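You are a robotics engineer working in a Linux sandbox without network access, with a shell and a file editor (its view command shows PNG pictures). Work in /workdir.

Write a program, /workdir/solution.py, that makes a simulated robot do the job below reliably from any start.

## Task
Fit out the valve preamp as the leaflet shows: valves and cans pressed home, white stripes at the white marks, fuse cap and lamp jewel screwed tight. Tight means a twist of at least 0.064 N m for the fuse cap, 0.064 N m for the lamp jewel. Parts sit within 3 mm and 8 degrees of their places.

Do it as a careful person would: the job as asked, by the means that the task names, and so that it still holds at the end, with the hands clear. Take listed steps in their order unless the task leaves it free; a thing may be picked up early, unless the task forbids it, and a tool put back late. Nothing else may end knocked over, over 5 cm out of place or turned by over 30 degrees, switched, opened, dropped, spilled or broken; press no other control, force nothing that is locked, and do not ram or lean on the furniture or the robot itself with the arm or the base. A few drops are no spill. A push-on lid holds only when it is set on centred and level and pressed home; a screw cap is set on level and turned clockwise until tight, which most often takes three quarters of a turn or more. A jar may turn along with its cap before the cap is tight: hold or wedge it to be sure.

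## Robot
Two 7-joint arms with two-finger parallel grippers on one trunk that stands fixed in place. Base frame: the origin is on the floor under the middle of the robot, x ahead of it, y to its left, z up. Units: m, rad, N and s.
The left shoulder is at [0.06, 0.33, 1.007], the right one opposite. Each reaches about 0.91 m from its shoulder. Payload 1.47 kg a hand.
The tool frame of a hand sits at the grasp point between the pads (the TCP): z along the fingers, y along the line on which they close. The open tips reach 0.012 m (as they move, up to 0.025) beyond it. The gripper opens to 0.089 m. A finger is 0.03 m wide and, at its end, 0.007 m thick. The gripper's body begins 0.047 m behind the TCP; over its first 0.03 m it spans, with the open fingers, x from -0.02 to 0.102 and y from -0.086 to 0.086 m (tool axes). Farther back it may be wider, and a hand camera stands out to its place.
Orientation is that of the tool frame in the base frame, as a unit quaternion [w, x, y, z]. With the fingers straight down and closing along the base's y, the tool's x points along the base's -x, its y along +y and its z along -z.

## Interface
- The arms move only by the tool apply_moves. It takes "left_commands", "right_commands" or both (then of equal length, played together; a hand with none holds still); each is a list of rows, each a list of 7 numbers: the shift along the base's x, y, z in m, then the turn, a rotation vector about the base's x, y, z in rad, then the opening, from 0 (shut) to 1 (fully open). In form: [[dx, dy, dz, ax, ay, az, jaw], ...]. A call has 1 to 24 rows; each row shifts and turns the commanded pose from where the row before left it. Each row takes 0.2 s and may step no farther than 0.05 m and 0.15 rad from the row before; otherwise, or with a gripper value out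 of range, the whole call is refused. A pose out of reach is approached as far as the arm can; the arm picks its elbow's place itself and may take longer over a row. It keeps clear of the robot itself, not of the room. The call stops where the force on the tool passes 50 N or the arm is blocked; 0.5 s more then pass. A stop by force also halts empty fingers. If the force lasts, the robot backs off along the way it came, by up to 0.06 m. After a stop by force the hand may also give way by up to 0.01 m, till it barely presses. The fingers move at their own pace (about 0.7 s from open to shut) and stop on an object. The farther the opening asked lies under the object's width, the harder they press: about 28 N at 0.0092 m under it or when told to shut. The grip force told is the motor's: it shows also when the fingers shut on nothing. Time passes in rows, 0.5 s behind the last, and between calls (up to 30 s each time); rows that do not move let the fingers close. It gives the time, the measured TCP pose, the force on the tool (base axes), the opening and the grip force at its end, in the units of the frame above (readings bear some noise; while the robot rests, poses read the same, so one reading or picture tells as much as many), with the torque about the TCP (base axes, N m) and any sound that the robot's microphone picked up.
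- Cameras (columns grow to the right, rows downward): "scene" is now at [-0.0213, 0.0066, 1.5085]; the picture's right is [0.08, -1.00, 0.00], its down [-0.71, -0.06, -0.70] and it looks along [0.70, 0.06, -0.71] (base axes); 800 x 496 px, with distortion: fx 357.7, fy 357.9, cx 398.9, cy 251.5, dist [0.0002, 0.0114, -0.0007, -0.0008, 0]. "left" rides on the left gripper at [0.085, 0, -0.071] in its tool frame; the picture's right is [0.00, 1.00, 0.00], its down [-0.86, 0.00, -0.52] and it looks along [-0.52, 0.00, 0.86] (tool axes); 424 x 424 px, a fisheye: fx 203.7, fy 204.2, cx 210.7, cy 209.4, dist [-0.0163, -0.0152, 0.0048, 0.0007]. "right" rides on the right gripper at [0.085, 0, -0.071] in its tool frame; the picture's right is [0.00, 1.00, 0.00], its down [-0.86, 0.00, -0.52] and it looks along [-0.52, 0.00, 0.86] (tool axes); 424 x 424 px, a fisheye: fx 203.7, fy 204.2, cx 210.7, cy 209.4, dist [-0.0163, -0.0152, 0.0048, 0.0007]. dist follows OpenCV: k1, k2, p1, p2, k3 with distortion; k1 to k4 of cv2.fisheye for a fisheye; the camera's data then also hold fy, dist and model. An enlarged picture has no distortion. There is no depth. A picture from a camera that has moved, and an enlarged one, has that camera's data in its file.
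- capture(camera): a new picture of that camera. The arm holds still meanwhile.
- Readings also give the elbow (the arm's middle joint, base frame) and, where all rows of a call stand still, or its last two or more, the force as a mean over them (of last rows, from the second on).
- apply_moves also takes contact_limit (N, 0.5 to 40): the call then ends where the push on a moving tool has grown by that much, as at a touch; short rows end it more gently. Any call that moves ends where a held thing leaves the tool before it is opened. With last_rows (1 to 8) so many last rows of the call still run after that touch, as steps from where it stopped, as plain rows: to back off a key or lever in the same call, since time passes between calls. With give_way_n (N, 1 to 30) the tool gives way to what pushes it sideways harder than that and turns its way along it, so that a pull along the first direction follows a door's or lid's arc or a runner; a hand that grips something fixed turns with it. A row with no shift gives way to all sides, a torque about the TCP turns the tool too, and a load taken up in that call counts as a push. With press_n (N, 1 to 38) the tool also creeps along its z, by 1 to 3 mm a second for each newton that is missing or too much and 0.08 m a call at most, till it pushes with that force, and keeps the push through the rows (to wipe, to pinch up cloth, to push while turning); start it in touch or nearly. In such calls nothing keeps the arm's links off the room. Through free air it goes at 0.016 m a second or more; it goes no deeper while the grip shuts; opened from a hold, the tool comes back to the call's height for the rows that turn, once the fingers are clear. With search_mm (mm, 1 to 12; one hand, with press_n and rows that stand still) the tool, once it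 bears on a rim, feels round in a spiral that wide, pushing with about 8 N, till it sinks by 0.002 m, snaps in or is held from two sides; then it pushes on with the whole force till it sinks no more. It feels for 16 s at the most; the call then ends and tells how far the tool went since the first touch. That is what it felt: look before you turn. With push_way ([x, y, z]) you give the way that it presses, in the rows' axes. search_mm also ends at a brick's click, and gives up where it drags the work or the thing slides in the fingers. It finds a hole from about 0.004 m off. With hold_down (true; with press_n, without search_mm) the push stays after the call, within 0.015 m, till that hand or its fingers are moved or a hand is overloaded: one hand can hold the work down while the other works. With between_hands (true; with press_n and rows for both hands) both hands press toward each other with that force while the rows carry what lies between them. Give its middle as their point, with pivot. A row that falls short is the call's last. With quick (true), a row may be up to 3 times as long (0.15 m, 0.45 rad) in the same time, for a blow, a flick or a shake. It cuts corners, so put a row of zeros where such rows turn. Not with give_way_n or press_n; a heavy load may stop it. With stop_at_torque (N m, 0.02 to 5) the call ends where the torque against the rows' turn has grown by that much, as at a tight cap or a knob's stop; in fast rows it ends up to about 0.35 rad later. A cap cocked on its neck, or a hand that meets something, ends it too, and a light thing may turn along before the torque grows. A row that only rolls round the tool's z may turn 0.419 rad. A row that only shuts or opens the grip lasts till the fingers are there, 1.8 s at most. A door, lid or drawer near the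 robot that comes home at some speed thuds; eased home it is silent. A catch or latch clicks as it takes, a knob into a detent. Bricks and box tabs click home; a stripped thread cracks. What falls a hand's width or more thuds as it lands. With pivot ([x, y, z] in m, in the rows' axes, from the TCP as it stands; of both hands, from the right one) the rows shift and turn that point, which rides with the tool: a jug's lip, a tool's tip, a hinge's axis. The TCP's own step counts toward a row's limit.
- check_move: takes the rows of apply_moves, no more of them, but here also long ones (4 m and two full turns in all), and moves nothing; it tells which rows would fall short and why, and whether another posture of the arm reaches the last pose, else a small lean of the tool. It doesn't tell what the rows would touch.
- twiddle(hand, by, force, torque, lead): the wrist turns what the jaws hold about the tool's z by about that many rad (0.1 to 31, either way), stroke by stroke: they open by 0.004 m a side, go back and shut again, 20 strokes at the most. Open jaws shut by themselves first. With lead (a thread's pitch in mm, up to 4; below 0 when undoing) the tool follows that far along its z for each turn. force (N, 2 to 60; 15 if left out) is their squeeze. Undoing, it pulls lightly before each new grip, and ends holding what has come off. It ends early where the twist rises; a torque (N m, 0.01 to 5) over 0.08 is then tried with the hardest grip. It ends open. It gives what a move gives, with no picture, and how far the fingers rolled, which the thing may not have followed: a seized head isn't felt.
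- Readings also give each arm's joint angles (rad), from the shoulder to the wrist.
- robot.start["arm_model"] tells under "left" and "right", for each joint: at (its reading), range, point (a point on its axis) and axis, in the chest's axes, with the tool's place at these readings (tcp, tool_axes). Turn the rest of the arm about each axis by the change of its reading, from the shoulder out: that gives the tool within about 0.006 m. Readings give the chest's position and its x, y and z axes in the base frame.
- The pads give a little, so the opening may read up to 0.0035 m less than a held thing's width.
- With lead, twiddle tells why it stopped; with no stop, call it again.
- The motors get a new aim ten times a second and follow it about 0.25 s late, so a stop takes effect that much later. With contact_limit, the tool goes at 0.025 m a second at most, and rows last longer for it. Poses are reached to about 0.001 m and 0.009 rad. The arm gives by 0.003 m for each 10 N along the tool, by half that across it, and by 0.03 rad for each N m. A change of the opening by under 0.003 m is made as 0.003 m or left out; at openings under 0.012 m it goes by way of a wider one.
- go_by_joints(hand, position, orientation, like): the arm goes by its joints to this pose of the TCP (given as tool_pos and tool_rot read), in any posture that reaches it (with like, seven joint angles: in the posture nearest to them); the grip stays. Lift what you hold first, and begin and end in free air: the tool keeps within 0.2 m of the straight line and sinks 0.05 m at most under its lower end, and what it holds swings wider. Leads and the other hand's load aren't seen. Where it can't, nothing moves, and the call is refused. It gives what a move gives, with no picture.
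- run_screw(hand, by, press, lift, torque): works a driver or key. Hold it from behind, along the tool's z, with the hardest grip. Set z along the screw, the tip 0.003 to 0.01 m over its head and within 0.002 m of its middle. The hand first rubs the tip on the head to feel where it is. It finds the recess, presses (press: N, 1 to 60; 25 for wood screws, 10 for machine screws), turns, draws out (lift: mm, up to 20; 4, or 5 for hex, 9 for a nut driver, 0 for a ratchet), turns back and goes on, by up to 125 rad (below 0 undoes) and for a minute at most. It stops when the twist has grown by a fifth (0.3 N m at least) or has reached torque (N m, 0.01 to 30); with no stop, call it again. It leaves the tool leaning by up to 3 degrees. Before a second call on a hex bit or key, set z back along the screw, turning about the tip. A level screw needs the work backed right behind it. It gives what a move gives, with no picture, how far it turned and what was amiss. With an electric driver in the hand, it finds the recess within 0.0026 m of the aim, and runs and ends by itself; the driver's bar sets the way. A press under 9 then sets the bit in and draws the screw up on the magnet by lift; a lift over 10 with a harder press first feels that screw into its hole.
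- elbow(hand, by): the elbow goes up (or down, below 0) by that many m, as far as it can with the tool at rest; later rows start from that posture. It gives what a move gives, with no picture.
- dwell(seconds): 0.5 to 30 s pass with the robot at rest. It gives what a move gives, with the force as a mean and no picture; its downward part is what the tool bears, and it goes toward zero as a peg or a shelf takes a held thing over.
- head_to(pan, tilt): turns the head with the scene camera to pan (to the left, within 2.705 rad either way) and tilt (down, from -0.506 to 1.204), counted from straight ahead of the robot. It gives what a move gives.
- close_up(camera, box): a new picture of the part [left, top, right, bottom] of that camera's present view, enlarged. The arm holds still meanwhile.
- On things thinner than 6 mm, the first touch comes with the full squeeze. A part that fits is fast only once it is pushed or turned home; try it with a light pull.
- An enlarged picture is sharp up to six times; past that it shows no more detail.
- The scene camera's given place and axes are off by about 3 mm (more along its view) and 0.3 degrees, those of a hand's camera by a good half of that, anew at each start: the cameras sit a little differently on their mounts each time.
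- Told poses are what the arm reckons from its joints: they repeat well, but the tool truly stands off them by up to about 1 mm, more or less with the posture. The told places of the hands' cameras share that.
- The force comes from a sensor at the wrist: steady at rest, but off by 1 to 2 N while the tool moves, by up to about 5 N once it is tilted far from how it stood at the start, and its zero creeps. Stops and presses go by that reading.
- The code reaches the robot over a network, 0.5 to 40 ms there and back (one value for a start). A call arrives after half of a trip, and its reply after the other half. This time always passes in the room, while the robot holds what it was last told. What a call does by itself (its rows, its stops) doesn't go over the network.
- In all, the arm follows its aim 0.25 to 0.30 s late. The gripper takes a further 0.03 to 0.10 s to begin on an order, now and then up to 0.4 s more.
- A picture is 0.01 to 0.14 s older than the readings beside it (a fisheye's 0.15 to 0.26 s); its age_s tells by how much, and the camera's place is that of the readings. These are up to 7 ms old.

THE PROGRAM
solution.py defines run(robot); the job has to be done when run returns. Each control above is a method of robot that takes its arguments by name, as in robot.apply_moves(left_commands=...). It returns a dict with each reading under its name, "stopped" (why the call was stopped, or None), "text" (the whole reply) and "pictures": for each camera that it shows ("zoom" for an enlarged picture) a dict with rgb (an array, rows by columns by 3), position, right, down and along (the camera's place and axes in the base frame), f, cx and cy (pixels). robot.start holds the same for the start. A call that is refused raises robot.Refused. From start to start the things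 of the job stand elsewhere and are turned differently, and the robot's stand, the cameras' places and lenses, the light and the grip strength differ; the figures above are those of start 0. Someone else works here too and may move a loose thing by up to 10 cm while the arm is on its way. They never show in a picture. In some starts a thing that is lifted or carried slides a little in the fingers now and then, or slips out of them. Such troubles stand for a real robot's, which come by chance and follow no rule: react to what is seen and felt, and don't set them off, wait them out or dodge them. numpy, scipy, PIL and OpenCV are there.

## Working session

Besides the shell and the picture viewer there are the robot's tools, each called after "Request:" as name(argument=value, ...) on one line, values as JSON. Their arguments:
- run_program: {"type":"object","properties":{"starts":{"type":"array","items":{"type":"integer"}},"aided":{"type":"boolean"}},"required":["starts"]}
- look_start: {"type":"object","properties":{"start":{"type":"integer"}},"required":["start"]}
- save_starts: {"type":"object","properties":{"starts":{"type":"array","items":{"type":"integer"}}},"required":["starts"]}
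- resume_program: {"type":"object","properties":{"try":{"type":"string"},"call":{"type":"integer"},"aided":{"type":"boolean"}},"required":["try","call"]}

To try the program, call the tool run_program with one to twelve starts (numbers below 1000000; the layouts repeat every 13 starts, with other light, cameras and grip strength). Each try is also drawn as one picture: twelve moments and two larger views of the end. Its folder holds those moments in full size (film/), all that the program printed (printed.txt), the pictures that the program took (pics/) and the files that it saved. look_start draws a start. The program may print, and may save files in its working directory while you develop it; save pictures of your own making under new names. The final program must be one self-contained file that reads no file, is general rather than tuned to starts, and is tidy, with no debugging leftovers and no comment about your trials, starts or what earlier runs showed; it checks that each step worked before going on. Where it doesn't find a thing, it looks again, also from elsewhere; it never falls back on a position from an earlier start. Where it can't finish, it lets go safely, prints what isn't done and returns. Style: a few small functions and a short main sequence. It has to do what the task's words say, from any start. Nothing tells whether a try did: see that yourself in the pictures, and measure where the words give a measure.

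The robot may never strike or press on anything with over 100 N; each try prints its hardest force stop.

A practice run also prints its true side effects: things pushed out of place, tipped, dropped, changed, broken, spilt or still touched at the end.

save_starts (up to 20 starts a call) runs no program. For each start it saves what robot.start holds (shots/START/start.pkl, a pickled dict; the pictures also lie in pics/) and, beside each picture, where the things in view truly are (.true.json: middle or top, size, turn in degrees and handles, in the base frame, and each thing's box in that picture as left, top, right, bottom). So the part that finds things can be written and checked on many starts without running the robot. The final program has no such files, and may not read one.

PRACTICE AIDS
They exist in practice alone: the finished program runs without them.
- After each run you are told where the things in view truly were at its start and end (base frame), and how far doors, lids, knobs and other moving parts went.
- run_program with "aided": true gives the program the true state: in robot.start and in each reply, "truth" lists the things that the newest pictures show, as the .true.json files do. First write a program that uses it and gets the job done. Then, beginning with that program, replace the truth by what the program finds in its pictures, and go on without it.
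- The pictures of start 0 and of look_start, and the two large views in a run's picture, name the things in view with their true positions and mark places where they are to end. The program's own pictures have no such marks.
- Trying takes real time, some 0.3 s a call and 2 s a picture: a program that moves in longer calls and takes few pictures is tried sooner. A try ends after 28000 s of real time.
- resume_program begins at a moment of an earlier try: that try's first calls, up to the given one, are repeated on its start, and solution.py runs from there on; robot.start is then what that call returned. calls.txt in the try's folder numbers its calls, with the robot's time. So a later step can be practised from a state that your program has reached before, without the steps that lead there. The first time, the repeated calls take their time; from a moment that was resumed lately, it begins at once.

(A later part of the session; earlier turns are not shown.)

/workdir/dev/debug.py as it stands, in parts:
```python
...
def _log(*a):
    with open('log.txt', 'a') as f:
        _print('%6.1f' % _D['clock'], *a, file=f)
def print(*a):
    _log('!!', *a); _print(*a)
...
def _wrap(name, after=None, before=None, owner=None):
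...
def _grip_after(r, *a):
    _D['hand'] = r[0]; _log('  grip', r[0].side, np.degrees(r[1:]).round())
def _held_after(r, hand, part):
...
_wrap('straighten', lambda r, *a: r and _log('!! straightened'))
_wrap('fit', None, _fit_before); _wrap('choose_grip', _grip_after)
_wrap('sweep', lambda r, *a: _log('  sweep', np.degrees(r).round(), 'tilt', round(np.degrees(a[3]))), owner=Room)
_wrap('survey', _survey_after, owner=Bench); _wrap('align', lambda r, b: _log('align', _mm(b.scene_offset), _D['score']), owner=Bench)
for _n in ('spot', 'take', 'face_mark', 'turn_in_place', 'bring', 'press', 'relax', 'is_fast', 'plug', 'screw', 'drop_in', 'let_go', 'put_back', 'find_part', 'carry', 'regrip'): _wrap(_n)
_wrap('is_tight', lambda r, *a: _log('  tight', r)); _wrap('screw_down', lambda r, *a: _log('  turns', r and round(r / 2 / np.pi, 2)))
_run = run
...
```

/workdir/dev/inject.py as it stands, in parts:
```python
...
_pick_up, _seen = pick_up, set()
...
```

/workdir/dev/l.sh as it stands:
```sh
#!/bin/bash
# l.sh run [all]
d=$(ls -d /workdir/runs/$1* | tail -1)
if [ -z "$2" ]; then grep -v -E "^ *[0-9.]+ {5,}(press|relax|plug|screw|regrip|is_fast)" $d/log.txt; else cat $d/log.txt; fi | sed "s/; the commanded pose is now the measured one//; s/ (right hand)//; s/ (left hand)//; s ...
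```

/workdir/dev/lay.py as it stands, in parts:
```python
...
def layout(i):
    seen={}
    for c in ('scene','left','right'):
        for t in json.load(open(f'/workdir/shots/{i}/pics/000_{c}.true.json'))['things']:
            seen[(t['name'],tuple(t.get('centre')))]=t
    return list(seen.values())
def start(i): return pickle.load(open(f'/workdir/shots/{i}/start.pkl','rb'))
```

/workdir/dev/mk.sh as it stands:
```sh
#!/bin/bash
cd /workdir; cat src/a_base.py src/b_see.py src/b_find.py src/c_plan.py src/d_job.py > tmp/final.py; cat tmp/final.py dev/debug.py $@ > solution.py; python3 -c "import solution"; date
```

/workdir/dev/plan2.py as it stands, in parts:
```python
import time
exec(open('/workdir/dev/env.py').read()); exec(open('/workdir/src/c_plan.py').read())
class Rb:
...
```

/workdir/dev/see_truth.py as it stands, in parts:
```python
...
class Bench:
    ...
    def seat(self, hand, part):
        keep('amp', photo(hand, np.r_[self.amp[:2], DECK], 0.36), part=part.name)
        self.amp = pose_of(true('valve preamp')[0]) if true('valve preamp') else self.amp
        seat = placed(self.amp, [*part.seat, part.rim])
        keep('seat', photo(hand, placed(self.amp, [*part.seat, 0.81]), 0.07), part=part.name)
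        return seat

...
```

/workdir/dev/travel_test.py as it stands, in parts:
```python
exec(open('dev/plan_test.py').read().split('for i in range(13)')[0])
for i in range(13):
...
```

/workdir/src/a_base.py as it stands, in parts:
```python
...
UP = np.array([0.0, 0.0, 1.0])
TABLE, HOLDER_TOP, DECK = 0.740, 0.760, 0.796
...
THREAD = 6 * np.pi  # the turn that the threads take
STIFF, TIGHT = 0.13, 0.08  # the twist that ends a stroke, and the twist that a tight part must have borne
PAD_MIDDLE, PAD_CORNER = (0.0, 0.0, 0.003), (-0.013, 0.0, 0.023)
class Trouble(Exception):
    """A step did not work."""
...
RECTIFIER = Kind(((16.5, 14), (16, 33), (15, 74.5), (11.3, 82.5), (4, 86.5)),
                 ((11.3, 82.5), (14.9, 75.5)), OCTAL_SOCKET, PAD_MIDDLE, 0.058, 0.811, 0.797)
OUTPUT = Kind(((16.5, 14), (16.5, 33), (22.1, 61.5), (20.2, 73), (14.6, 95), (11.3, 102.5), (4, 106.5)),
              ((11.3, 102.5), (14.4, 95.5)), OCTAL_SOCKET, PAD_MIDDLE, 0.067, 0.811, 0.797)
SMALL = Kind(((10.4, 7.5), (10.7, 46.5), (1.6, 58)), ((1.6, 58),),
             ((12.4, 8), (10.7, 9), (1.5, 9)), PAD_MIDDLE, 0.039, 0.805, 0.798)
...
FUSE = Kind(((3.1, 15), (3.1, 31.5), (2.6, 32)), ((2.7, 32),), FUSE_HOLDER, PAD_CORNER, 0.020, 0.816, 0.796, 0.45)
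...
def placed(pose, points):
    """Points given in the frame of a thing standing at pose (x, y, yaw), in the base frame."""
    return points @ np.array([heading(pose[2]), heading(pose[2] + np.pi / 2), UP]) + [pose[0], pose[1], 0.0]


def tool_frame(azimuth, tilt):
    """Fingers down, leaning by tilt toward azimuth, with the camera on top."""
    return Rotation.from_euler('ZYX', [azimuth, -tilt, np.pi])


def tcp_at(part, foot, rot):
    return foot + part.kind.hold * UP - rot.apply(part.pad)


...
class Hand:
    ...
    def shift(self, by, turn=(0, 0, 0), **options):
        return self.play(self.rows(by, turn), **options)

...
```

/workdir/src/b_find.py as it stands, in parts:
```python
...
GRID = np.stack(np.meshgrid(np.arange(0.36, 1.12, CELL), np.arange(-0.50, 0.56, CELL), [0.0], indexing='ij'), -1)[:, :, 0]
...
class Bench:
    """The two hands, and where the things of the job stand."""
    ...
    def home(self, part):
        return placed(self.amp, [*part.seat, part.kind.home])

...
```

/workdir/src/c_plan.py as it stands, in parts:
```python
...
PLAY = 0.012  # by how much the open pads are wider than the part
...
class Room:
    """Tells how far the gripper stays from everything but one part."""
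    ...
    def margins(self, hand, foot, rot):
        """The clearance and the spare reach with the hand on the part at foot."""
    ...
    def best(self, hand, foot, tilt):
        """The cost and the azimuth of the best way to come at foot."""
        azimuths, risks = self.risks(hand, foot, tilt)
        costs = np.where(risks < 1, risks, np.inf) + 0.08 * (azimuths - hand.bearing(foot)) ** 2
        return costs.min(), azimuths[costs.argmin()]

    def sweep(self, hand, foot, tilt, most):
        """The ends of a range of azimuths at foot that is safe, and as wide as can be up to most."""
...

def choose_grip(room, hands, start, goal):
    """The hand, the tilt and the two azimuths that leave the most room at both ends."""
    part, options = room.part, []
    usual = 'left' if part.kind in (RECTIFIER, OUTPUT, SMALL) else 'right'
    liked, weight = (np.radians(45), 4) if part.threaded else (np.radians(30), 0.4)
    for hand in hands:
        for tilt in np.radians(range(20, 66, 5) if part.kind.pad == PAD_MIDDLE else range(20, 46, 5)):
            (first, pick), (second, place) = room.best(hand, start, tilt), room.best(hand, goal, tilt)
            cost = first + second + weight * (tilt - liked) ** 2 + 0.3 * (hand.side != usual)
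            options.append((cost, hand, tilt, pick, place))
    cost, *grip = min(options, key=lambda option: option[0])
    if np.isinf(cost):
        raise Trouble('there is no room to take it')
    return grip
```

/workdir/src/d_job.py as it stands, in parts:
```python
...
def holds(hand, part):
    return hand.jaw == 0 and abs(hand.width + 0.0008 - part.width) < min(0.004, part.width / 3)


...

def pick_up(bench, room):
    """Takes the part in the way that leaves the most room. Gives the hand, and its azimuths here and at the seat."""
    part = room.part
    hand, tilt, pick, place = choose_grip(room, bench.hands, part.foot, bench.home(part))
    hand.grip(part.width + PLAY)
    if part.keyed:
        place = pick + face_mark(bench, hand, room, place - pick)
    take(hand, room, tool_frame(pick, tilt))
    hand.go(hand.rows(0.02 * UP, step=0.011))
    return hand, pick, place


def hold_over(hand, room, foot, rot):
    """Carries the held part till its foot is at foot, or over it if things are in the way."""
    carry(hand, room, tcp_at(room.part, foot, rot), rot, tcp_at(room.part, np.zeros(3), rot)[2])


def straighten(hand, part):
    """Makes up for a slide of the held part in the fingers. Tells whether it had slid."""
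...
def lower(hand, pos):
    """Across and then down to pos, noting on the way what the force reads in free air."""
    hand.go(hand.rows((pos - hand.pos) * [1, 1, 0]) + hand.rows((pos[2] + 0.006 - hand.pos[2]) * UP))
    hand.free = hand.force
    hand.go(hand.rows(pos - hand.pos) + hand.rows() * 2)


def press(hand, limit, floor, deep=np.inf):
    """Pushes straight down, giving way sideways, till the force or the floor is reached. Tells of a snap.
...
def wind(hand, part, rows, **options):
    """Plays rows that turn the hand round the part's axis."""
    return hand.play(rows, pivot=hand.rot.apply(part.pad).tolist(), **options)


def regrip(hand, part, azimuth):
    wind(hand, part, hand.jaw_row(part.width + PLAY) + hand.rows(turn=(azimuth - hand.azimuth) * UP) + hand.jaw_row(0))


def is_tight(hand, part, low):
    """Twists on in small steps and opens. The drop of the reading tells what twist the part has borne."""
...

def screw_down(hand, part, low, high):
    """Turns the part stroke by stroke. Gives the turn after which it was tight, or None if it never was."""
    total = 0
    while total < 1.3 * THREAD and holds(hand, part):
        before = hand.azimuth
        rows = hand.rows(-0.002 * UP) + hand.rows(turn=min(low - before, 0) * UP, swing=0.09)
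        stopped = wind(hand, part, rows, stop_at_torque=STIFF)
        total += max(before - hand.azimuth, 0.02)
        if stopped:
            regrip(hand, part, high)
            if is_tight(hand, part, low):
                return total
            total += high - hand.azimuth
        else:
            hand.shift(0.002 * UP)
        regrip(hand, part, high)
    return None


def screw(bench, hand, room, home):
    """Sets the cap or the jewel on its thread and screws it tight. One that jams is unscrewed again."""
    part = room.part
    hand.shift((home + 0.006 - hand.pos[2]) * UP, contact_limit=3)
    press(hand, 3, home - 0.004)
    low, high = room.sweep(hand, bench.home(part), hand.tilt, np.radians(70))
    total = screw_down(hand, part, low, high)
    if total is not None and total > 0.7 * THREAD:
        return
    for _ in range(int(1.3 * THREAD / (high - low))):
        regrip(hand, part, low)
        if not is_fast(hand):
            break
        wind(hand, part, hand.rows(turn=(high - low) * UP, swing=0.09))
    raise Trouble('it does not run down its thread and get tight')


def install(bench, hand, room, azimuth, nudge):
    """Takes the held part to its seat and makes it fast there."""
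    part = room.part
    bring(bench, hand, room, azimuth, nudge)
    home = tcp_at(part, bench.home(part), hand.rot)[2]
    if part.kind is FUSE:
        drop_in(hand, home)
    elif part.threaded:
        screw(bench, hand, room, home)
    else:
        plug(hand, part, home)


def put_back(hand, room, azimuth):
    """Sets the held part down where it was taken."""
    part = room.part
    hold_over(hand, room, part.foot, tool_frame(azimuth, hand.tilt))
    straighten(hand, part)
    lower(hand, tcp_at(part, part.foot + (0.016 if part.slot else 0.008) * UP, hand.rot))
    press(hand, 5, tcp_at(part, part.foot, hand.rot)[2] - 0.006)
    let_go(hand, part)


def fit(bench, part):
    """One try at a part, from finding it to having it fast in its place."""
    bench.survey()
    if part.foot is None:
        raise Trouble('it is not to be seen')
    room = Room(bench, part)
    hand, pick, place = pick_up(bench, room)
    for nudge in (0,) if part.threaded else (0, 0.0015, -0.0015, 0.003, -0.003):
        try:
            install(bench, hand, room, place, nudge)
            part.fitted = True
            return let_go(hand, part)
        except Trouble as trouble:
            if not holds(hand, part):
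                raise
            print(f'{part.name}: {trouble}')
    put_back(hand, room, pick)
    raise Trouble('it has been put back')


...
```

```bash
cd /workdir; dev/l.sh 026_start4 all | awk '$1>477 && $1<496' | cut -c1-120 | grep -v "is_fast" | head -14; grep TRUE runs/012_start1/printed.txt runs/013_start1/printed.txt runs/014_start1/printed.txt| cut -c1-120 | head -12; python3 - <<'E'
import glob,re,numpy as np
for d in sorted(glob.glob('/workdir/runs/02[356]_*')):
    L=open(d+'/log.txt').read().split('\n'); out=[]
    for i,l in enumerate(L):
        if ' == ' in l: name=l.split('== ')[1].split(' call')[0]
        if 'held' in l: held=l
        m=re.search(r'sweep .* tilt (\d+)',l)
        if m and name in('lamp jewel','fuse cap') and '!!' not in L[i-1]:
            t=np.radians(int(m[1])); home=(.799 if name[0]=='l' else .806)+.0065+.013*np.sin(t)+.023*np.cos(t)
            z=[float(x) for x in re.findall(r' z ([\d.]+) \[',' '.join(L[max(i-3,0):i]))]
            h=re.search(r"array\(\[(.*?)\]\), 'tilt', (\d+)",held)
            if z: out.append('%s %.1f (%s t%s)'%(name[0],z[-1]-1000*home,h and h[1].split(',')[2].strip(),h and h[2]))
    print(d[-11:],out)
E
```

```text
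 477.8 seat score 0.73 [ 0.9 -1.5]
 477.8 held [1. 0. 0.] score 0.55 w 0.0216 ('TRUE', array([-1.1, 0.1, -3.2]), 'tilt', 7, 'yaw-amp', -63)
 481.9 STOP fit/screw stopped in row 1: the force on the tool changed by as muc [0.738, -0.1446, 0.8516] [0.1, -0.1, 0.7
 481.9 screw z 851.6 [ 0.1 -0.1 0.7] Mz 0.0 w 0.0216 az -10
 482.7 press z 851.5 [-1.3 -0.3 3. ] Mz -0.01 w 0.0216 az -10
 483.6 relax z 852.0 [-0.5 -0.1 0.1] Mz 0.01 w 0.0216 az -10
 483.6 sweep [-30. 5.] tilt 40
 485.2 screw_down z 851.2 [ 0.5 -0.1 2.5] Mz 0.06 w 0.0216 az -30
 486.8 screw_down z 853.2 [-0.6 -0.4 -0.1] Mz 0.07 w 0.0216 az -30
 490.6 regrip z 851.8 [-0.6 0.1 0.2] Mz -0.04 w 0.0 az 5
 490.6 turns None
 493.7 regrip z 852.0 [-0.9 -0.2 0. ] Mz 0.07 w 0.0 az -30
 495.2 !! Trouble: it does not run down its thread and get tight
runs/012_start1/printed.txt:   TRUE [([0.776, -0.024, 0.816], -112.0, 0, [0.803, 0.828])]
runs/012_start1/printed.txt:   TRUE [([0.776, -0.024, 0.816], -172.0, 0, [0.803, 0.828])]
runs/012_start1/printed.txt:   TRUE [([0.776, -0.024, 0.815], 130.0, 0, [0.803, 0.828])]
runs/012_start1/printed.txt:   TRUE [([0.776, -0.024, 0.815], 68.0, 0, [0.803, 0.828])]
runs/012_start1/printed.txt:   TRUE [([0.776, -0.024, 0.815], 9.0, 0, [0.802, 0.827])]
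runs/013_start1/printed.txt:   TRUE [([0.776, -0.024, 0.815], -5.0, 0, [0.802, 0.827])]
runs/013_start1/printed.txt:   TRUE [([0.776, -0.024, 0.815], -17.0, 0, [0.802, 0.827])]
runs/013_start1/printed.txt:   TRUE [([0.776, -0.024, 0.815], -29.0, 0, [0.802, 0.827])]
runs/013_start1/printed.txt:   TRUE [([0.776, -0.024, 0.815], -35.0, 0, [0.802, 0.827])]
runs/013_start1/printed.txt:   TRUE [([0.776, -0.024, 0.815], -48.0, 0, [0.802, 0.827])]
runs/013_start1/printed.txt:   TRUE [([0.776, -0.024, 0.815], -61.0, 0, [0.802, 0.827])]
runs/013_start1/printed.txt:   TRUE [([0.776, -0.024, 0.815], -74.0, 0, [0.802, 0.827])]
023_start10 ['l 4.6 (-0.5 t0)', 'f 4.4 (0.2 t0)']
023_start11 ['l 4.0 (0.5 t1)', 'f 5.0 (0.1 t0)']
023_start12 ['l 4.2 (0.3 t0)', 'f 4.8 (0.3 t0)']
/023_start7 ['l 4.5 (0.2 t0)', 'f 4.9 (-0.1 t0)']
/023_start8 ['l 4.3 (0.7 t0)', 'f 4.7 (-0.4 t0)']
/023_start9 ['l 4.9 (0. t0)', 'f 4.8 (-0.5 t0)']
025_start35 ['l 5.0 (0.3 t0)', 'f 6.5 (-0.7 t7)']
025_start36 ['l 6.1 (-1.1 t1)', 'f 4.5 (0.5 t0)']
025_start37 ['l 4.9 (0.2 t0)', 'f 7.3 (-0.6 t0)']
025_start38 ['l 4.1 (0.4 t0)', 'f 4.6 (0.1 t0)']
025_start39 ['l 7.1 (-2.4 t6)', 'f 6.1 (0.8 t0)']
025_start40 ['l 4.5 (0.3 t0)', 'f 4.9 (-0.1 t0)']
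025_start41 ['l 5.3 (-0.2 t0)', 'f 7.8 (-2.7 t3)']
025_start42 ['l 5.1 (-0.8 t0)', 'f 4.1 (0.4 t0)']
026_start10 ['l 4.0 (0.9 t1)', 'l 4.0 (0.9 t0)', 'f 5.9 (-1.5 t5)']
026_start11 ['l 5.9 (-0.4 t4)', 'f 4.4 (0.7 t0)', 'f 4.5 (0.4 t0)']
/026_start2 ['l 4.3 (0.6 t0)', 'l 4.5 (0.4 t0)', 'f 6.8 (-1.5 t5)']
/026_start4 ['l 4.2 (0.6 t0)', 'l 5.3 (-0.4 t0)', 'f 13.5 (-3.2 t7)']
/026_start5 []
/026_start7 ['l 6.8 (-0.7 t0)', 'l 8.5 (-0.5 t0)', 'f 6.3 (-1.6 t5)']
```

```bash
cd /workdir; dev/l.sh 026_start7 all | awk '$1>221 && $1<245' | cut -c1-120 | head -14;  dev/l.sh 025_start37 all | awk '$1>914 && $1<930' | cut -c1-120 | head; dev/l.sh 025_start41 all | awk '$1>940 && $1<958' | cut -c1-120 | head
```

```text
 221.7 seat score 0.83 [ 0.6 -0.9]
 221.7 held [1.2 0. 0. ] score 0.74 w 0.0203 ('TRUE', array([ 0.9, -0.5, -0.5]), 'tilt', 0, 'yaw-amp', 86)
 226.1 STOP fit/screw stopped in row 1: the force on the tool changed by as muc [0.742, -0.0326, 0.8396] [0.2, -0.7, 1.0
 226.1 screw z 839.6 [ 0.2 -0.7 1. ] Mz 0.06 w 0.0203 az 4
 226.9 press z 839.5 [-0.6 -1.1 3.6] Mz 0.06 w 0.0203 az 3
 227.7 press z 839.4 [-2.4 -1.2 5.9] Mz 0.06 w 0.0203 az 3
 228.5 relax z 840.0 [ 0.8 -0.5 0.6] Mz 0.06 w 0.0203 az 4
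 228.5 sweep [-32. 28.] tilt 40
 230.7 screw_down z 836.3 [-0.7 2.4 -5.3] Mz 0.11 w 0.0203 az -32
 231.5 screw_down z 836.3 [ 1.7 3.4 -8. ] Mz 0.1 w 0.0203 az -32
 236.1 regrip z 840.4 [-0.5 -1.2 1.6] Mz 0.08 w 0.0206 az 28
 239.3 screw_down z 840.0 [-1.9 -0.2 3.1] Mz 0.1 w 0.0203 az -31
 240.1 screw_down z 840.0 [0.1 1.4 0.5] Mz 0.08 w 0.0203 az -31
 243.5 regrip z 840.6 [ 1.4 -0.9 1.3] Mz 0.08 w 0.0206 az 29
 914.4 seat score 0.67 [-0.2 -0.1]
 914.4 held [-0.2 0. 0. ] score 0.60 w 0.0215 ('TRUE', array([-0.8, -0.3, -0.6]), 'tilt', 0, 'yaw-amp', -41)
 918.5 screw z 844.9 [ 1.5 0.7 -0.5] Mz -0.03 w 0.0215 az -12
 919.2 press z 843.6 [-0.7 0.2 2.2] Mz -0.01 w 0.0215 az -12
 920.0 press z 843.6 [-2.2 0. 4.4] Mz -0.01 w 0.0215 az -12
 921.6 relax z 845.8 [-1.6 1.2 -0.1] Mz -0.09 w 0.0215 az -12
 921.6 sweep [-47. 8.] tilt 40
 923.7 screw z 843.5 [-1.1 1.3 -4. ] Mz -0.11 w 0.0215 az -48
 927.1 screw z 846.6 [-0.7 -0.6 1.3] Mz -0.03 w 0.0215 az 8
 941.6 seat score 0.68 [0.2 0.5]
 941.6 held [-0.1 0. 0. ] score 0.56 w 0.0216 ('TRUE', array([-1. , 0.4, -2.7]), 'tilt', 3, 'yaw-amp', -17)
 946.1 STOP fit/screw stopped in row 1: the force on the tool changed by as muc [0.7504, -0.1019, 0.8467] [2.4, 0.4, -2.
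 946.1 screw z 846.7 [ 2.4 0.4 -2.3] Mz 0.03 w 0.0216 az -7
 946.9 press z 847.1 [ 0.4 0.4 -0.2] Mz -0.03 w 0.0216 az -7
 947.7 press z 845.9 [-0.4 0.3 0.1] Mz -0.02 w 0.0216 az -7
 948.5 press z 845.9 [-1.7 0.1 3.7] Mz -0.02 w 0.0216 az -7
 949.5 relax z 846.3 [-0.6 0.4 -0.2] Mz -0.03 w 0.0216 az -7
 949.5 sweep [-32. 13.] tilt 40
 951.7 screw z 845.7 [-1.5 0.1 2.8] Mz 0.02 w 0.0216 az -32
```

```bash
cd /workdir; python3 - <<'E'
def sub(f,a,b):
    s=open(f).read(); assert s.count(a)==1,(f,a,s.count(a)); open(f,'w').write(s.replace(a,b))
A,F,C,D='src/a_base.py','src/b_find.py','src/c_plan.py','src/d_job.py'
sub(A,"STIFF, TIGHT = 0.13, 0.08","STIFF, TIGHT = 0.15, 0.10")
s=open(D).read()
a=s.index('def screw_down('); b=s.index('def install(')
s=s[:a]+'''def screw_down(hand, part, low, high):
    """Turns the part stroke by stroke. Tells how far it went and whether it is tight."""
    total = 0
    while total < 1.3 * THREAD and holds(hand, part):
        before = hand.azimuth
        rows = hand.rows(-0.002 * UP) + hand.rows(turn=min(low - before, 0) * UP, swing=0.09)
        stopped = wind(hand, part, rows, stop_at_torque=STIFF)
        stroke = max(before - hand.azimuth, 0.02)
        total += stroke
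        if not stopped:
            hand.shift(0.002 * UP)
        regrip(hand, part, high)
        if stopped and (stroke < 0.35 or total > 0.9 * THREAD):
            if is_tight(hand, part, low):
                return total, True
            total += high - hand.azimuth
            regrip(hand, part, high)
    return total, False


def screw(bench, hand, room, home):
    """Sets the cap or the jewel on its thread and screws it tight. One that jams is unscrewed again."""
    part = room.part
    hand.shift((home + 0.006 - hand.pos[2]) * UP, contact_limit=3)
    press(hand, 4, home - 0.004)
    if hand.pos[2] > home + 0.009:
        raise Trouble('it does not go onto its thread')
    low, high = room.sweep(hand, bench.home(part), hand.tilt, np.radians(70))
    total, tight = screw_down(hand, part, low, high)
    if not (tight and total > 0.7 * THREAD):
        for _ in range(int(min(total, THREAD) / (high - low)) + 2):
            regrip(hand, part, low)
            wind(hand, part, hand.rows(turn=(high - low) * UP, swing=0.09))
        raise Trouble('it does not run down its thread and get tight')


'''+s[b:]
open(D,'w').write(s)
sub('dev/debug.py',"r and round(r / 2 / np.pi, 2))","round(r[0] / 2 / np.pi, 2), r[1])")
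E
sed -i 's/(press|relax|plug|screw|regrip|is_fast)/(press|relax|plug|screw|regrip|is_fast|is_tight)/' dev/l.sh
cat > dev/mc.py <<'E'
import time,sys
exec(open('/workdir/dev/env.py').read()); exec(open('/workdir/src/c_plan.py').read())
from multiprocessing import Pool
class Rb:
    def __init__(s,i): s.start=start(i)
def one(seed):
    rng=np.random.default_rng(seed); b=Bench(Rb(seed%13)); hands=b.hands
    b.amp=np.array([rng.uniform(.765,.85),rng.uniform(-.05,.04),np.radians(rng.uniform(-108,-78))])
    b.holder=np.array([rng.uniform(.62,.70),rng.uniform(.24,.335),np.radians(rng.uniform(-125,-55))])
    b.others=np.zeros(GRID.shape[:2])
    for x,top in((0.57,.82),(0.643,.82),(0.727,.845)): b.others[(abs(GRID[...,0]-x)<.019)&(abs(GRID[...,1]+.282)<.019)]=top+.004
    feet=[]
    for p in b.parts:
        if p.slot: p.foot=placed(b.holder,p.slot); continue
        while True:
            f=np.array([rng.uniform(.52,.76),rng.uniform(-.235,.045),TABLE])
            loc=placed((0,0,-b.amp[2]),f-[*b.amp[:2],0])
            d=np.hypot(max(abs(loc[0])-.15,0),max(abs(loc[1])-.088,0))
            if d>GAP and all(np.linalg.norm(f-g)>SP for g in feet): break
        feet.append(f); p.foot=f
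    out=[]
    for p in b.parts:
        room=Room(b,p); goal=b.home(p)
        try:
            h,t,a,c=choose_grip(room,hands,p.foot,goal)
            m=room.margins(h,p.foot,tool_frame(a,t)),room.margins(h,goal,tool_frame(c,t))
            sw=np.ptp(room.sweep(h,goal,t,np.radians(70))) if p.threaded else 1
            if min(m[0][0],m[1][0])<.003 or min(m[0][1],m[1][1])<.008 or sw<.5 or (h.side=='left')!=(p.kind in(RECTIFIER,OUTPUT,SMALL)) and p.kind is not FUSE: out.append((p.name,h.side,round(np.degrees(t)),np.round(1000*np.array(m)).astype(int).ravel().tolist(),round(np.degrees(sw))))
        except Trouble as e: out.append((p.name,'NONE',p.foot[:2].round(3).tolist()))
        p.foot=goal; p.fitted=True
    return seed,b.amp.round(2),b.holder.round(2),out
GAP,SP=float(sys.argv[2]),float(sys.argv[3])
if __name__=='__main__':
    cv2.setNumThreads(1)
    with Pool(int(sys.argv[4])) as P: R=P.map(one,range(int(sys.argv[1])))
    for r in R:
        if r[3]: print(*r)
E
nproc; python3 - <<'E'
import sys; sys.path.insert(0,'/workdir/dev')
exec(open('/workdir/dev/env.py').read())
for i in range(13):
    L=layout(i); a=[t for t in L if t['name']=='valve preamp'][0]
    F=[]
    for t in L:
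        if t['name'] in('shield can','lamp jewel','fuse cap') and all(np.linalg.norm(np.array(t['centre'][:2])-f)>.01 for f in F): F.append(np.array(t['centre'][:2]))
    sp=min(np.linalg.norm(f-g) for f in F for g in F if f is not g)
    loc=[placed((0,0,-np.radians(a['yaw'])),np.r_[f-a['centre'][:2],0]) for f in F]
    print(i,len(F),'spacing %.3f'%sp,'gap %.3f'%min(np.hypot(max(abs(l[0])-.15,0),max(abs(l[1])-.088,0)) for l in loc),'ymin %.3f'%min(f[1] for f in F))
E
```

```text
2
0 5 spacing 0.056 gap 0.035 ymin -0.201
1 5 spacing 0.070 gap 0.050 ymin -0.229
2 5 spacing 0.094 gap 0.048 ymin -0.222
3 5 spacing 0.073 gap 0.031 ymin -0.226
4 5 spacing 0.068 gap 0.056 ymin -0.190
5 5 spacing 0.051 gap 0.059 ymin -0.233
6 5 spacing 0.084 gap 0.076 ymin -0.230
7 5 spacing 0.064 gap 0.043 ymin -0.202
8 5 spacing 0.070 gap 0.036 ymin -0.226
9 5 spacing 0.065 gap 0.079 ymin -0.214
10 5 spacing 0.075 gap 0.038 ymin -0.211
11 5 spacing 0.093 gap 0.030 ymin -0.218
12 5 spacing 0.051 gap 0.029 ymin -0.215
```

```bash
cd /workdir; time OMP_NUM_THREADS=1 python3 dev/mc.py 120 0.025 0.048 2 | cut -c1-220
```

```text
0 [ 0.82 -0.03 -1.86] [ 0.62  0.32 -1.07] [('red can', 'left', 35, [13, 140, 10, 53], 57)]
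1 [ 0.81  0.04 -1.81] [ 0.7   0.27 -1.66] [('red can', 'left', 50, [8, 31, 12, 121], 57)]
5 [ 0.83  0.02 -1.62] [ 0.64  0.25 -1.71] [('red can', 'left', 30, [14, 47, 12, 66], 57)]
8 [ 0.79  0.04 -1.72] [ 0.68  0.32 -1.7 ] [('red can', 'left', 30, [12, 74, 12, 97], 57)]
10 [ 0.85 -0.03 -1.45] [ 0.63  0.29 -2.02] [('rectifier', 'left', 60, [12, 155, 33, 7], 57)]
11 [ 0.78 -0.01 -1.57] [ 0.62  0.25 -1.05] [('lamp jewel', 'right', 30, [4, 51, 6, 104], 10)]
12 [ 0.79  0.04 -1.79] [ 0.63  0.27 -1.9 ] [('red can', 'left', 40, [22, 45, 12, 125], 57)]
15 [ 0.82  0.02 -1.7 ] [ 0.62  0.29 -2.  ] [('red can', 'left', 30, [12, 45, 12, 65], 57), ('fuse cap', 'right', 45, [2, 130, 12, 118], 70)]
16 [ 0.81 -0.01 -1.84] [ 0.65  0.3  -2.16] [('red can', 'left', 35, [80, 268, 12, 64], 57)]
17 [ 0.84 -0.04 -1.59] [ 0.65  0.26 -1.71] [('rectifier', 'right', 55, [12, 38, 26, 16], 57)]
18 [ 0.8   0.01 -1.74] [ 0.63  0.33 -1.49] [('lamp jewel', 'right', 45, [3, 176, 12, 116], 40)]
19 [ 0.8   0.03 -1.74] [ 0.62  0.27 -1.3 ] [('red can', 'left', 30, [36, 214, 12, 84], 57)]
23 [ 0.82  0.01 -1.82] [ 0.63  0.3  -1.14] [('red can', 'left', 30, [13, 117, 12, 47], 57)]
26 [ 0.81 -0.03 -1.85] [ 0.68  0.32 -1.51] [('red can', 'left', 35, [10, 49, 12, 63], 57)]
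27 [ 0.82 -0.02 -1.82] [ 0.65  0.33 -1.22] [('red can', 'left', 35, [42, 162, 12, 54], 57)]
28 [ 0.84  0.03 -1.48] [ 0.62  0.24 -1.78] [('red can', 'left', 30, [18, 150, 12, 78], 57)]
31 [ 0.84 -0.04 -1.53] [ 0.66  0.3  -2.13] [('rectifier', 'right', 60, [14, 35, 16, 18], 57)]
33 [ 0.8   0.   -1.41] [ 0.64  0.3  -1.74] [('red can', 'NONE', [0.702, -0.083])]
37 [ 0.82  0.01 -1.85] [ 0.68  0.27 -1.63] [('red can', 'NONE', [0.755, -0.217])]
39 [ 0.81 -0.   -1.81] [ 0.64  0.3  -1.21] [('red can', 'left', 30, [16, 123, 12, 60], 57)]
41 [ 0.85  0.02 -1.82] [ 0.69  0.32 -1.75] [('red can', 'left', 40, [12, 153, 12, 56], 57), ('yellow can', 'left', 65, [26, 159, 7, 88], 57)]
43 [ 0.82 -0.05 -1.87] [ 0.69  0.3  -1.91] [('rectifier', 'left', 55, [16, 201, 34, 8], 57), ('red can', 'left', 35, [10, 133, 12, 45], 57)]
46 [ 0.84 -0.04 -1.74] [ 0.67  0.33 -2.08] [('rectifier', 'right', 60, [10, 7, 15, 17], 57), ('red can', 'left', 35, [66, 147, 12, 40], 57)]
47 [ 0.83  0.02 -1.64] [ 0.63  0.33 -1.79] [('red can', 'left', 30, [16, 228, 12, 67], 57)]
49 [ 0.8   0.   -1.68] [ 0.67  0.3  -2.17] [('fuse cap', 'right', 40, [3, 78, 12, 137], 65)]
50 [ 0.83  0.03 -1.6 ] [ 0.7   0.26 -1.39] [('red can', 'left', 30, [50, 204, 12, 70], 57)]
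51 [ 0.85 -0.02 -1.75] [ 0.64  0.31 -1.92] [('rectifier', 'right', 60, [12, 25, 15, 7], 57), ('red can', 'left', 35, [20, 105, 12, 43], 57)]
52 [ 0.82  0.   -1.61] [ 0.62  0.29 -1.  ] [('red can', 'left', 35, [10, 59, 12, 93], 57)]
55 [ 0.84  0.03 -1.77] [ 0.64  0.29 -1.26] [('red can', 'left', 35, [35, 153, 12, 60], 57)]
58 [ 0.79  0.03 -1.76] [ 0.64  0.32 -2.01] [('red can', 'left', 30, [16, 84, 12, 90], 57)]
59 [ 0.81  0.02 -1.82] [ 0.65  0.26 -1.99] [('red can', 'left', 30, [81, 283, 12, 58], 57)]
60 [ 0.79 -0.05 -1.86] [ 0.7   0.32 -1.51] [('lamp jewel', 'right', 45, [2, 179, 12, 136], 35)]
63 [ 0.81  0.04 -1.78] [ 0.66  0.26 -1.97] [('red can', 'left', 30, [11, 90, 12, 69], 57)]
64 [ 0.85 -0.   -1.85] [ 0.65  0.32 -2.08] [('rectifier', 'left', 60, [12, 167, 25, 6], 57), ('red can', 'left', 40, [14, 100, 13, 48], 57)]
66 [ 0.84  0.01 -1.85] [ 0.67  0.28 -1.14] [('red can', 'left', 35, [17, 191, 12, 39], 57), ('yellow can', 'left', 45, [18, 212, 4, 71], 57)]
70 [ 0.8   0.02 -1.72] [ 0.7   0.31 -1.62] [('red can', 'left', 30, [6, 43, 12, 87], 57)]
72 [ 0.84 -0.05 -1.76] [ 0.63  0.31 -1.8 ] [('rectifier', 'right', 55, [10, 27, 26, 22], 57), ('red can', 'left', 40, [10, 38, 12, 56], 57)]
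73 [ 0.81 -0.02 -1.74] [ 0.7   0.26 -2.14] [('red can', 'NONE', [0.725, -0.187]), ('lamp jewel', 'right', 40, [4, 25, 11, 111], 20)]
74 [ 0.84 -0.   -1.53] [ 0.67  0.29 -1.54] [('red can', 'left', 30, [17, 249, 12, 61], 57)]
76 [ 0.83  0.04 -1.53] [ 0.68  0.25 -1.8 ] [('red can', 'left', 30, [72, 169, 14, 79], 57)]
77 [ 0.83 -0.   -1.76] [ 0.65  0.27 -1.7 ] [('red can', 'left', 50, [16, 32, 13, 97], 57), ('blue can', 'left', 60, [2, 123, 8, 84], 57)]
79 [ 0.84 -0.04 -1.4 ] [ 0.62  0.25 -2.03] [('rectifier', 'right', 60, [16, 87, 16, 18], 57)]
80 [ 0.83 -0.05 -1.87] [ 0.67  0.3  -1.91] [('rectifier', 'right', 60, [9, 15, 16, 33], 57), ('red can', 'left', 35, [10, 143, 12, 38], 57)]
82 [ 0.85  0.03 -1.77] [ 0.7   0.28 -1.03] [('red can', 'left', 35, [19, 147, 12, 46], 57), ('yellow can', 'left', 50, [34, 13, 4, 80], 57)]
84 [ 0.83  0.03 -1.49] [ 0.69  0.26 -1.28] [('red can', 'left', 30, [33, 50, 12, 87], 57)]
87 [ 0.81  0.02 -1.79] [ 0.66  0.28 -1.95] [('red can', 'left', 30, [14, 105, 12, 62], 57), ('blue can', 'right', 35, [2, 10, 8, 34], 57)]
93 [ 0.85 -0.   -1.64] [ 0.65  0.3  -2.11] [('red can', 'left', 50, [9, 24, 14, 94], 57)]
95 [ 0.81  0.03 -1.77] [ 0.65  0.28 -1.6 ] [('red can', 'left', 30, [11, 199, 11, 71], 57)]
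96 [ 0.83  0.02 -1.6 ] [ 0.66  0.29 -1.34] [('red can', 'left', 30, [88, 265, 13, 72], 57)]
98 [ 0.85  0.03 -1.85] [ 0.64  0.25 -1.75] [('red can', 'left', 35, [12, 68, 10, 41], 57), ('yellow can', 'left', 65, [52, 173, 6, 89], 57)]
100 [ 0.84  0.   -1.73] [ 0.62  0.33 -1.45] [('red can', 'left', 35, [20, 130, 12, 60], 57)]
104 [ 0.84  0.01 -1.77] [ 0.63  0.28 -1.26] [('red can', 'left', 30, [34, 133, 12, 41], 57)]
105 [ 0.82  0.04 -1.83] [ 0.66  0.28 -1.93] [('red can', 'left', 30, [13, 52, 11, 54], 57)]
106 [ 0.85 -0.05 -1.82] [ 0.66  0.33 -2.01] [('rectifier', 'right', 60, [8, 9, 14, 12], 57), ('output valve', 'NONE', [0.729, 0.338]), ('red can', 'left', 40, [35, 120, 12, 39], 57)]
108 [ 0.84  0.01 -1.82] [ 0.65  0.26 -2.09] [('red can', 'left', 35, [26, 195, 10, 49], 57)]
115 [ 0.82  0.   -1.6 ] [ 0.69  0.24 -2.04] [('red can', 'left', 30, [24, 75, 12, 71], 57)]
117 [ 0.84 -0.04 -1.57] [ 0.65  0.29 -1.81] [('rectifier', 'right', 55, [10, 26, 26, 14], 57)]
118 [ 0.84  0.03 -1.74] [ 0.64  0.29 -2.14] [('red can', 'left', 35, [15, 153, 12, 59], 57), ('yellow can', 'left', 50, [14, 221, 4, 90], 57)]
119 [ 0.85  0.02 -1.46] [ 0.63  0.31 -2.15] [('red can', 'left', 55, [6, 21, 12, 126], 57)]
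real	5m3.807s
user	9m9.300s
sys	0m47.470s
```

```bash
cd /workdir; python3 - <<'E'
def sub(f,a,b):
    s=open(f).read(); assert s.count(a)==1,(f,a,s.count(a)); open(f,'w').write(s.replace(a,b))
A,F,C,D='src/a_base.py','src/b_find.py','src/c_plan.py','src/d_job.py'
s=open(C).read()
a=s.index('\n\ndef choose_grip(')
s=s[:a]+'''
    def clear_spot(self):
        """A place on the near part of the table that is far from everything."""
        near = (abs(GRID[..., 0] - 0.59) < 0.04) & (abs(GRID[..., 1] + 0.04) < 0.16)
        return GRID[near][self.gaps[1][near].argmax()] + TABLE * UP


def choose_grip(room, hands, start, goal, to_screw=False):
    """The cost, the hand, the tilt and the two azimuths of the carry that leaves the most room at both ends."""
    part, options = room.part, []
    usual = 'left' if part.kind in (RECTIFIER, OUTPUT, SMALL) else 'right'
    least, liked, most = (45, 50, 55) if to_screw else (15, 30, 65) if part.kind.pad == PAD_MIDDLE else (20, 30, 50)
    for hand in hands:
        for tilt in np.radians(range(least, most + 1, 5)):
            (first, pick), (second, place) = room.best(hand, start, tilt), room.best(hand, goal, tilt)
            cost = first + second + 0.4 * (tilt - np.radians(liked)) ** 2 + 0.3 * (hand.side != usual)
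            options.append((cost, hand, tilt, pick, place))
    return min(options, key=lambda option: option[0])


def plan(bench, room):
    """The grip for a part, and a clear spot if it is so hemmed in that it had better go there first."""
    part, aside = room.part, None
    cost, *grip = choose_grip(room, bench.hands, part.foot, bench.home(part), part.threaded)
    if part.paint and cost > 0.4:
        clear = room.clear_spot()
        first, *other = choose_grip(room, bench.hands, part.foot, clear)
        if first + choose_grip(room, bench.hands, clear, bench.home(part), part.threaded)[0] + 0.25 < cost:
            cost, grip, aside = first, other, clear
    if np.isinf(cost):
        raise Trouble('there is no room to take it')
    return grip, aside
'''
open(C,'w').write(s)
sub(D,'''def pick_up(bench, room):
    """Takes the part in the way that leaves the most room. Gives the hand, and its azimuths here and at the seat."""
    part = room.part
    hand, tilt, pick, place = choose_grip(room, bench.hands, part.foot, bench.home(part))
    hand.grip(part.width + PLAY)
''','''def pick_up(bench, room, hand, tilt, pick, place):
    """Takes the part by a planned grip. Gives the hand, and its azimuths here and at the goal."""
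    part = room.part
    hand.grip(part.width + PLAY)
''')
sub(D,'''def put_back(hand, room, azimuth):
    """Sets the held part down where it was taken."""
    part = room.part
    hold_over(hand, room, part.foot, tool_frame(azimuth, hand.tilt))
    straighten(hand, part)
    lower(hand, tcp_at(part, part.foot + (0.016 if part.slot else 0.008) * UP, hand.rot))
    press(hand, 5, tcp_at(part, part.foot, hand.rot)[2] - 0.006)
''','''def set_down(hand, room, foot, azimuth):
    """Sets the held part on the table or back into the holder."""
    part = room.part
    hold_over(hand, room, foot, tool_frame(azimuth, hand.tilt))
    straighten(hand, part)
    lower(hand, tcp_at(part, foot + (0.016 if part.slot else 0.008) * UP, hand.rot))
    press(hand, 5, tcp_at(part, foot, hand.rot)[2] - 0.006)
''')
sub(D,'''    hand, pick, place = pick_up(bench, room)
''','''    grip, aside = plan(bench, room)
    hand, pick, place = pick_up(bench, room, *grip)
    if aside is not None:
        set_down(hand, room, aside, place)
        raise Trouble('it was hemmed in and has been set aside')
''')
sub(D,"    put_back(hand, room, pick)\n","    set_down(hand, room, part.foot, pick)\n")
G='dev/debug.py'
sub(G,"_D['hand'] = r[0]; _log('  grip', r[0].side, np.degrees(r[1:]).round())","_D['hand'] = r[0][0]; _log('  grip', r[0][0].side, np.degrees(r[0][1:]).round(), '' if r[1] is None else ('!! ASIDE', r[1]))")
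sub(G,"_wrap('choose_grip', _grip_after)","_wrap('plan', _grip_after)")
sub(G,"'put_back'","'set_down'")
sub('dev/inject.py',"def pick_up(bench, room):\n    hand, pick, place = _pick_up(bench, room)","def pick_up(bench, room, *grip):\n    hand, pick, place = _pick_up(bench, room, *grip)")
sub('dev/plan_test.py',"h,t,a,c=choose_grip(room,hands,p.foot,goal)","(h,t,a,c),aside=plan(b,room); goal=goal if aside is None else aside")
sub('dev/plan_test.py',"p.foot=goal;","p.foot=b.home(p);")
sub('dev/mc.py',"h,t,a,c=choose_grip(room,hands,p.foot,goal)","""(h,t,a,c),aside=plan(b,room)
            if aside is not None:
                out.append((p.name,'ASIDE',h.side,round(np.degrees(t)),np.round(1000*np.array(room.margins(h,p.foot,tool_frame(a,t)))).tolist(),aside[:2].round(2).tolist())); p.foot=aside
                (h,t,a,c),aside=plan(b,room); assert aside is None""")
sub('dev/mc.py'," or (h.side=='left')!=(p.kind in(RECTIFIER,OUTPUT,SMALL)) and p.kind is not FUSE:",":")
sub('dev/mc.py',"range(int(sys.argv[1]))","eval(sys.argv[1])")
E
dev/mk.sh; time OMP_NUM_THREADS=1 python3 dev/mc.py "[11,15,18,33,37,49,60,73,77,87,106]+list(range(200,250))" 0.025 0.048 2 | cut -c1-220;  python3 dev/plan_test.py | awk -F'|' '{print substr($1,1,3) $6 "|" $7 "|" $8 "|" $9 "|" $10 "|" $11}'
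```

```text
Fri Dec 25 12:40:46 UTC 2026
11 [ 0.78 -0.01 -1.57] [ 0.62  0.25 -1.05] [('lamp jewel', 'ASIDE', 'right', 20, [8.0, 55.0], [0.55, 0.01])]
33 [ 0.8   0.   -1.41] [ 0.64  0.3  -1.74] [('red can', 'ASIDE', 'right', 15, [2.0, 84.0], [0.57, 0.12])]
37 [ 0.82  0.01 -1.85] [ 0.68  0.27 -1.63] [('red can', 'ASIDE', 'right', 15, [12.0, 52.0], [0.55, 0.09])]
49 [ 0.8   0.   -1.68] [ 0.67  0.3  -2.17] [('fuse cap', 'right', 45, [2, 63, 14, 149], 70)]
73 [ 0.81 -0.02 -1.74] [ 0.7   0.26 -2.14] [('red can', 'ASIDE', 'right', 15, [4.0, 52.0], [0.55, 0.11]), ('lamp jewel', 'ASIDE', 'right', 35, [4.0, 39.0], [0.55, -0.09])]
77 [ 0.83 -0.   -1.76] [ 0.65  0.27 -1.7 ] [('blue can', 'ASIDE', 'right', 15, [4.0, 66.0], [0.57, 0.05])]
87 [ 0.81  0.02 -1.79] [ 0.66  0.28 -1.95] [('blue can', 'ASIDE', 'right', 20, [4.0, 14.0], [0.55, 0.06])]
106 [ 0.85 -0.05 -1.82] [ 0.66  0.33 -2.01] [('output valve', 'NONE', [0.729, 0.338])]
201 [ 0.85 -0.   -1.63] [ 0.67  0.3  -1.55] [('rectifier', 'left', 55, [16, 203, 34, 5], 57)]
214 [ 0.77 -0.01 -1.86] [ 0.69  0.28 -1.17] [('red can', 'ASIDE', 'right', 15, [4.0, 40.0], [0.62, 0.09]), ('lamp jewel', 'right', 55, [3, 219, 12, 165], 60)]
217 [ 0.84  0.02 -1.5 ] [ 0.67  0.27 -1.07] [('yellow can', 'ASIDE', 'right', 20, [4.0, 19.0], [0.63, -0.06])]
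222 [ 0.8   0.01 -1.51] [ 0.69  0.33 -2.08] [('fuse cap', 'right', 50, [2, 168, 14, 145], 70)]
237 [ 0.81 -0.04 -1.78] [ 0.68  0.32 -2.08] [('blue can', 'ASIDE', 'right', 15, [4.0, 50.0], [0.55, 0.08])]
245 [ 0.8  -0.01 -1.83] [ 0.63  0.29 -1.58] [('blue can', 'ASIDE', 'right', 15, [2.0, 99.0], [0.55, 0.06])]
0 l r45 18>54 14,99 14,43 | r45 -19>60 8,99 8,64 | r30 29>57 15,99 9,53 | r40 48>8 20,44 12,99 | r55 26>8 17,99 14,99 sw[-11  48] | r55 2>13 14,99 14,99 sw[-36  33] 5.1
1 l l35 -37>-18 19,50 12,99 | r45 -53>55 9,99 6,29 | r35 21>22 20,99 8,44 | r40 50>14 20,37 12,99 | r50 18>13 20,99 14,99 sw[-6 53] | r55 -45>9 17,99 16,99 sw[-30  39] 4.7
2 l r45 -18>36 12,99 8,9 | r45 32>54 18,99 8,33 | r35 25>15 20,99 8,52 | r35 50>3 20,47 10,99 | r55 -18>7 11,99 13,99 sw[-17  42] | r55 30>3 20,99 14,99 sw[-41  28] 4.9
3 l r25 0>40 5,99 6,13 | r25 -64>51 8,99 8,32 | r30 30>18 20,99 8,85 | r35 40>0 20,68 12,99 | r50 17>8 20,99 14,99 sw[-6 48] | r55 2>14 12,99 14,99 sw[-30  39] 6.0
4 l r45 29>44 20,99 12,38 | r40 16>51 20,99 8,51 | r30 34>53 20,99 9,49 | r35 50>-4 20,61 11,99 | r55 16>14 20,99 12,99 sw[-15  44] | r55 24>0 20,99 14,99 sw[-44  25] 4.5
5 l r35 16>51 15,99 11,40 | r25 -64>52 8,99 8,30 | r30 28>18 20,99 8,83 | r30 46>4 20,71 12,99 | r55 -34>14 6,99 16,99 sw[-5 54] | r50 20>14 20,99 14,99 sw[-30  39] 4.6
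6 l r45 12>0 16,99 11,37 | r35 -85>56 8,69 6,32 | r30 25>27 20,99 8,50 | r35 44>9 20,69 12,93 | r55 -6>13 16,99 16,99 sw[ 3 63] | r50 30>9 20,99 16,99 sw[-25  44] 5.3
7 l r45 37>54 14,99 11,41 | r40 21>66 20,99 8,38 | r30 31>22 20,99 8,60 | r35 47>3 20,59 12,99 | r55 -6>13 15,99 14,99 sw[-6 53] | r55 8>8 16,99 16,99 sw[-31  38] 4.4
8 l r40 18>50 18,99 11,31 | r40 -84>62 10,87 8,42 | r35 -9>13 12,99 9,79 | r35 45>0 20,82 12,99 | r50 27>14 20,99 12,99 sw[-5 49] | r50 17>5 20,99 14,99 sw[-39  30] 5.1
9 l r45 13>57 15,99 11,33 | r45 -33>68 11,99 8,34 | r30 32>24 20,99 8,50 | r40 50>6 20,32 14,99 | r50 17>10 19,99 15,99 sw[ 0 55] | r50 23>11 20,99 16,99 sw[-33  36] 4.7
10  r50 30>0 20,99 12,29 | r40 -38>55 12,99 6,26 | r35 31>26 20,99 8,46 | r35 48>13 20,55 12,71 | r50 18>12 20,99 14,99 sw[ 2 52] | r50 28>13 20,99 15,99 sw[-21  48] 4.5
11  l30 -39>-25 20,99 12,45 | r45 -40>47 8,99 9,32 | r35 25>49 20,99 9,38 | r35 49>2 20,44 9,99 | r55 5>6 17,99 12,99 sw[-23  36] | r55 17>2 20,99 13,99 sw[-42  27] 4.9
12  r45 33>54 12,99 12,27 | r40 -43>61 14,99 8,29 | r30 26>17 20,99 8,49 | r35 45>4 20,75 12,99 | r55 0>13 8,99 16,99 sw[-11  53] | r50 24>4 20,99 16,99 sw[-35  34] 5.8
real	2m40.562s
user	4m43.356s
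sys	0m23.717s
```

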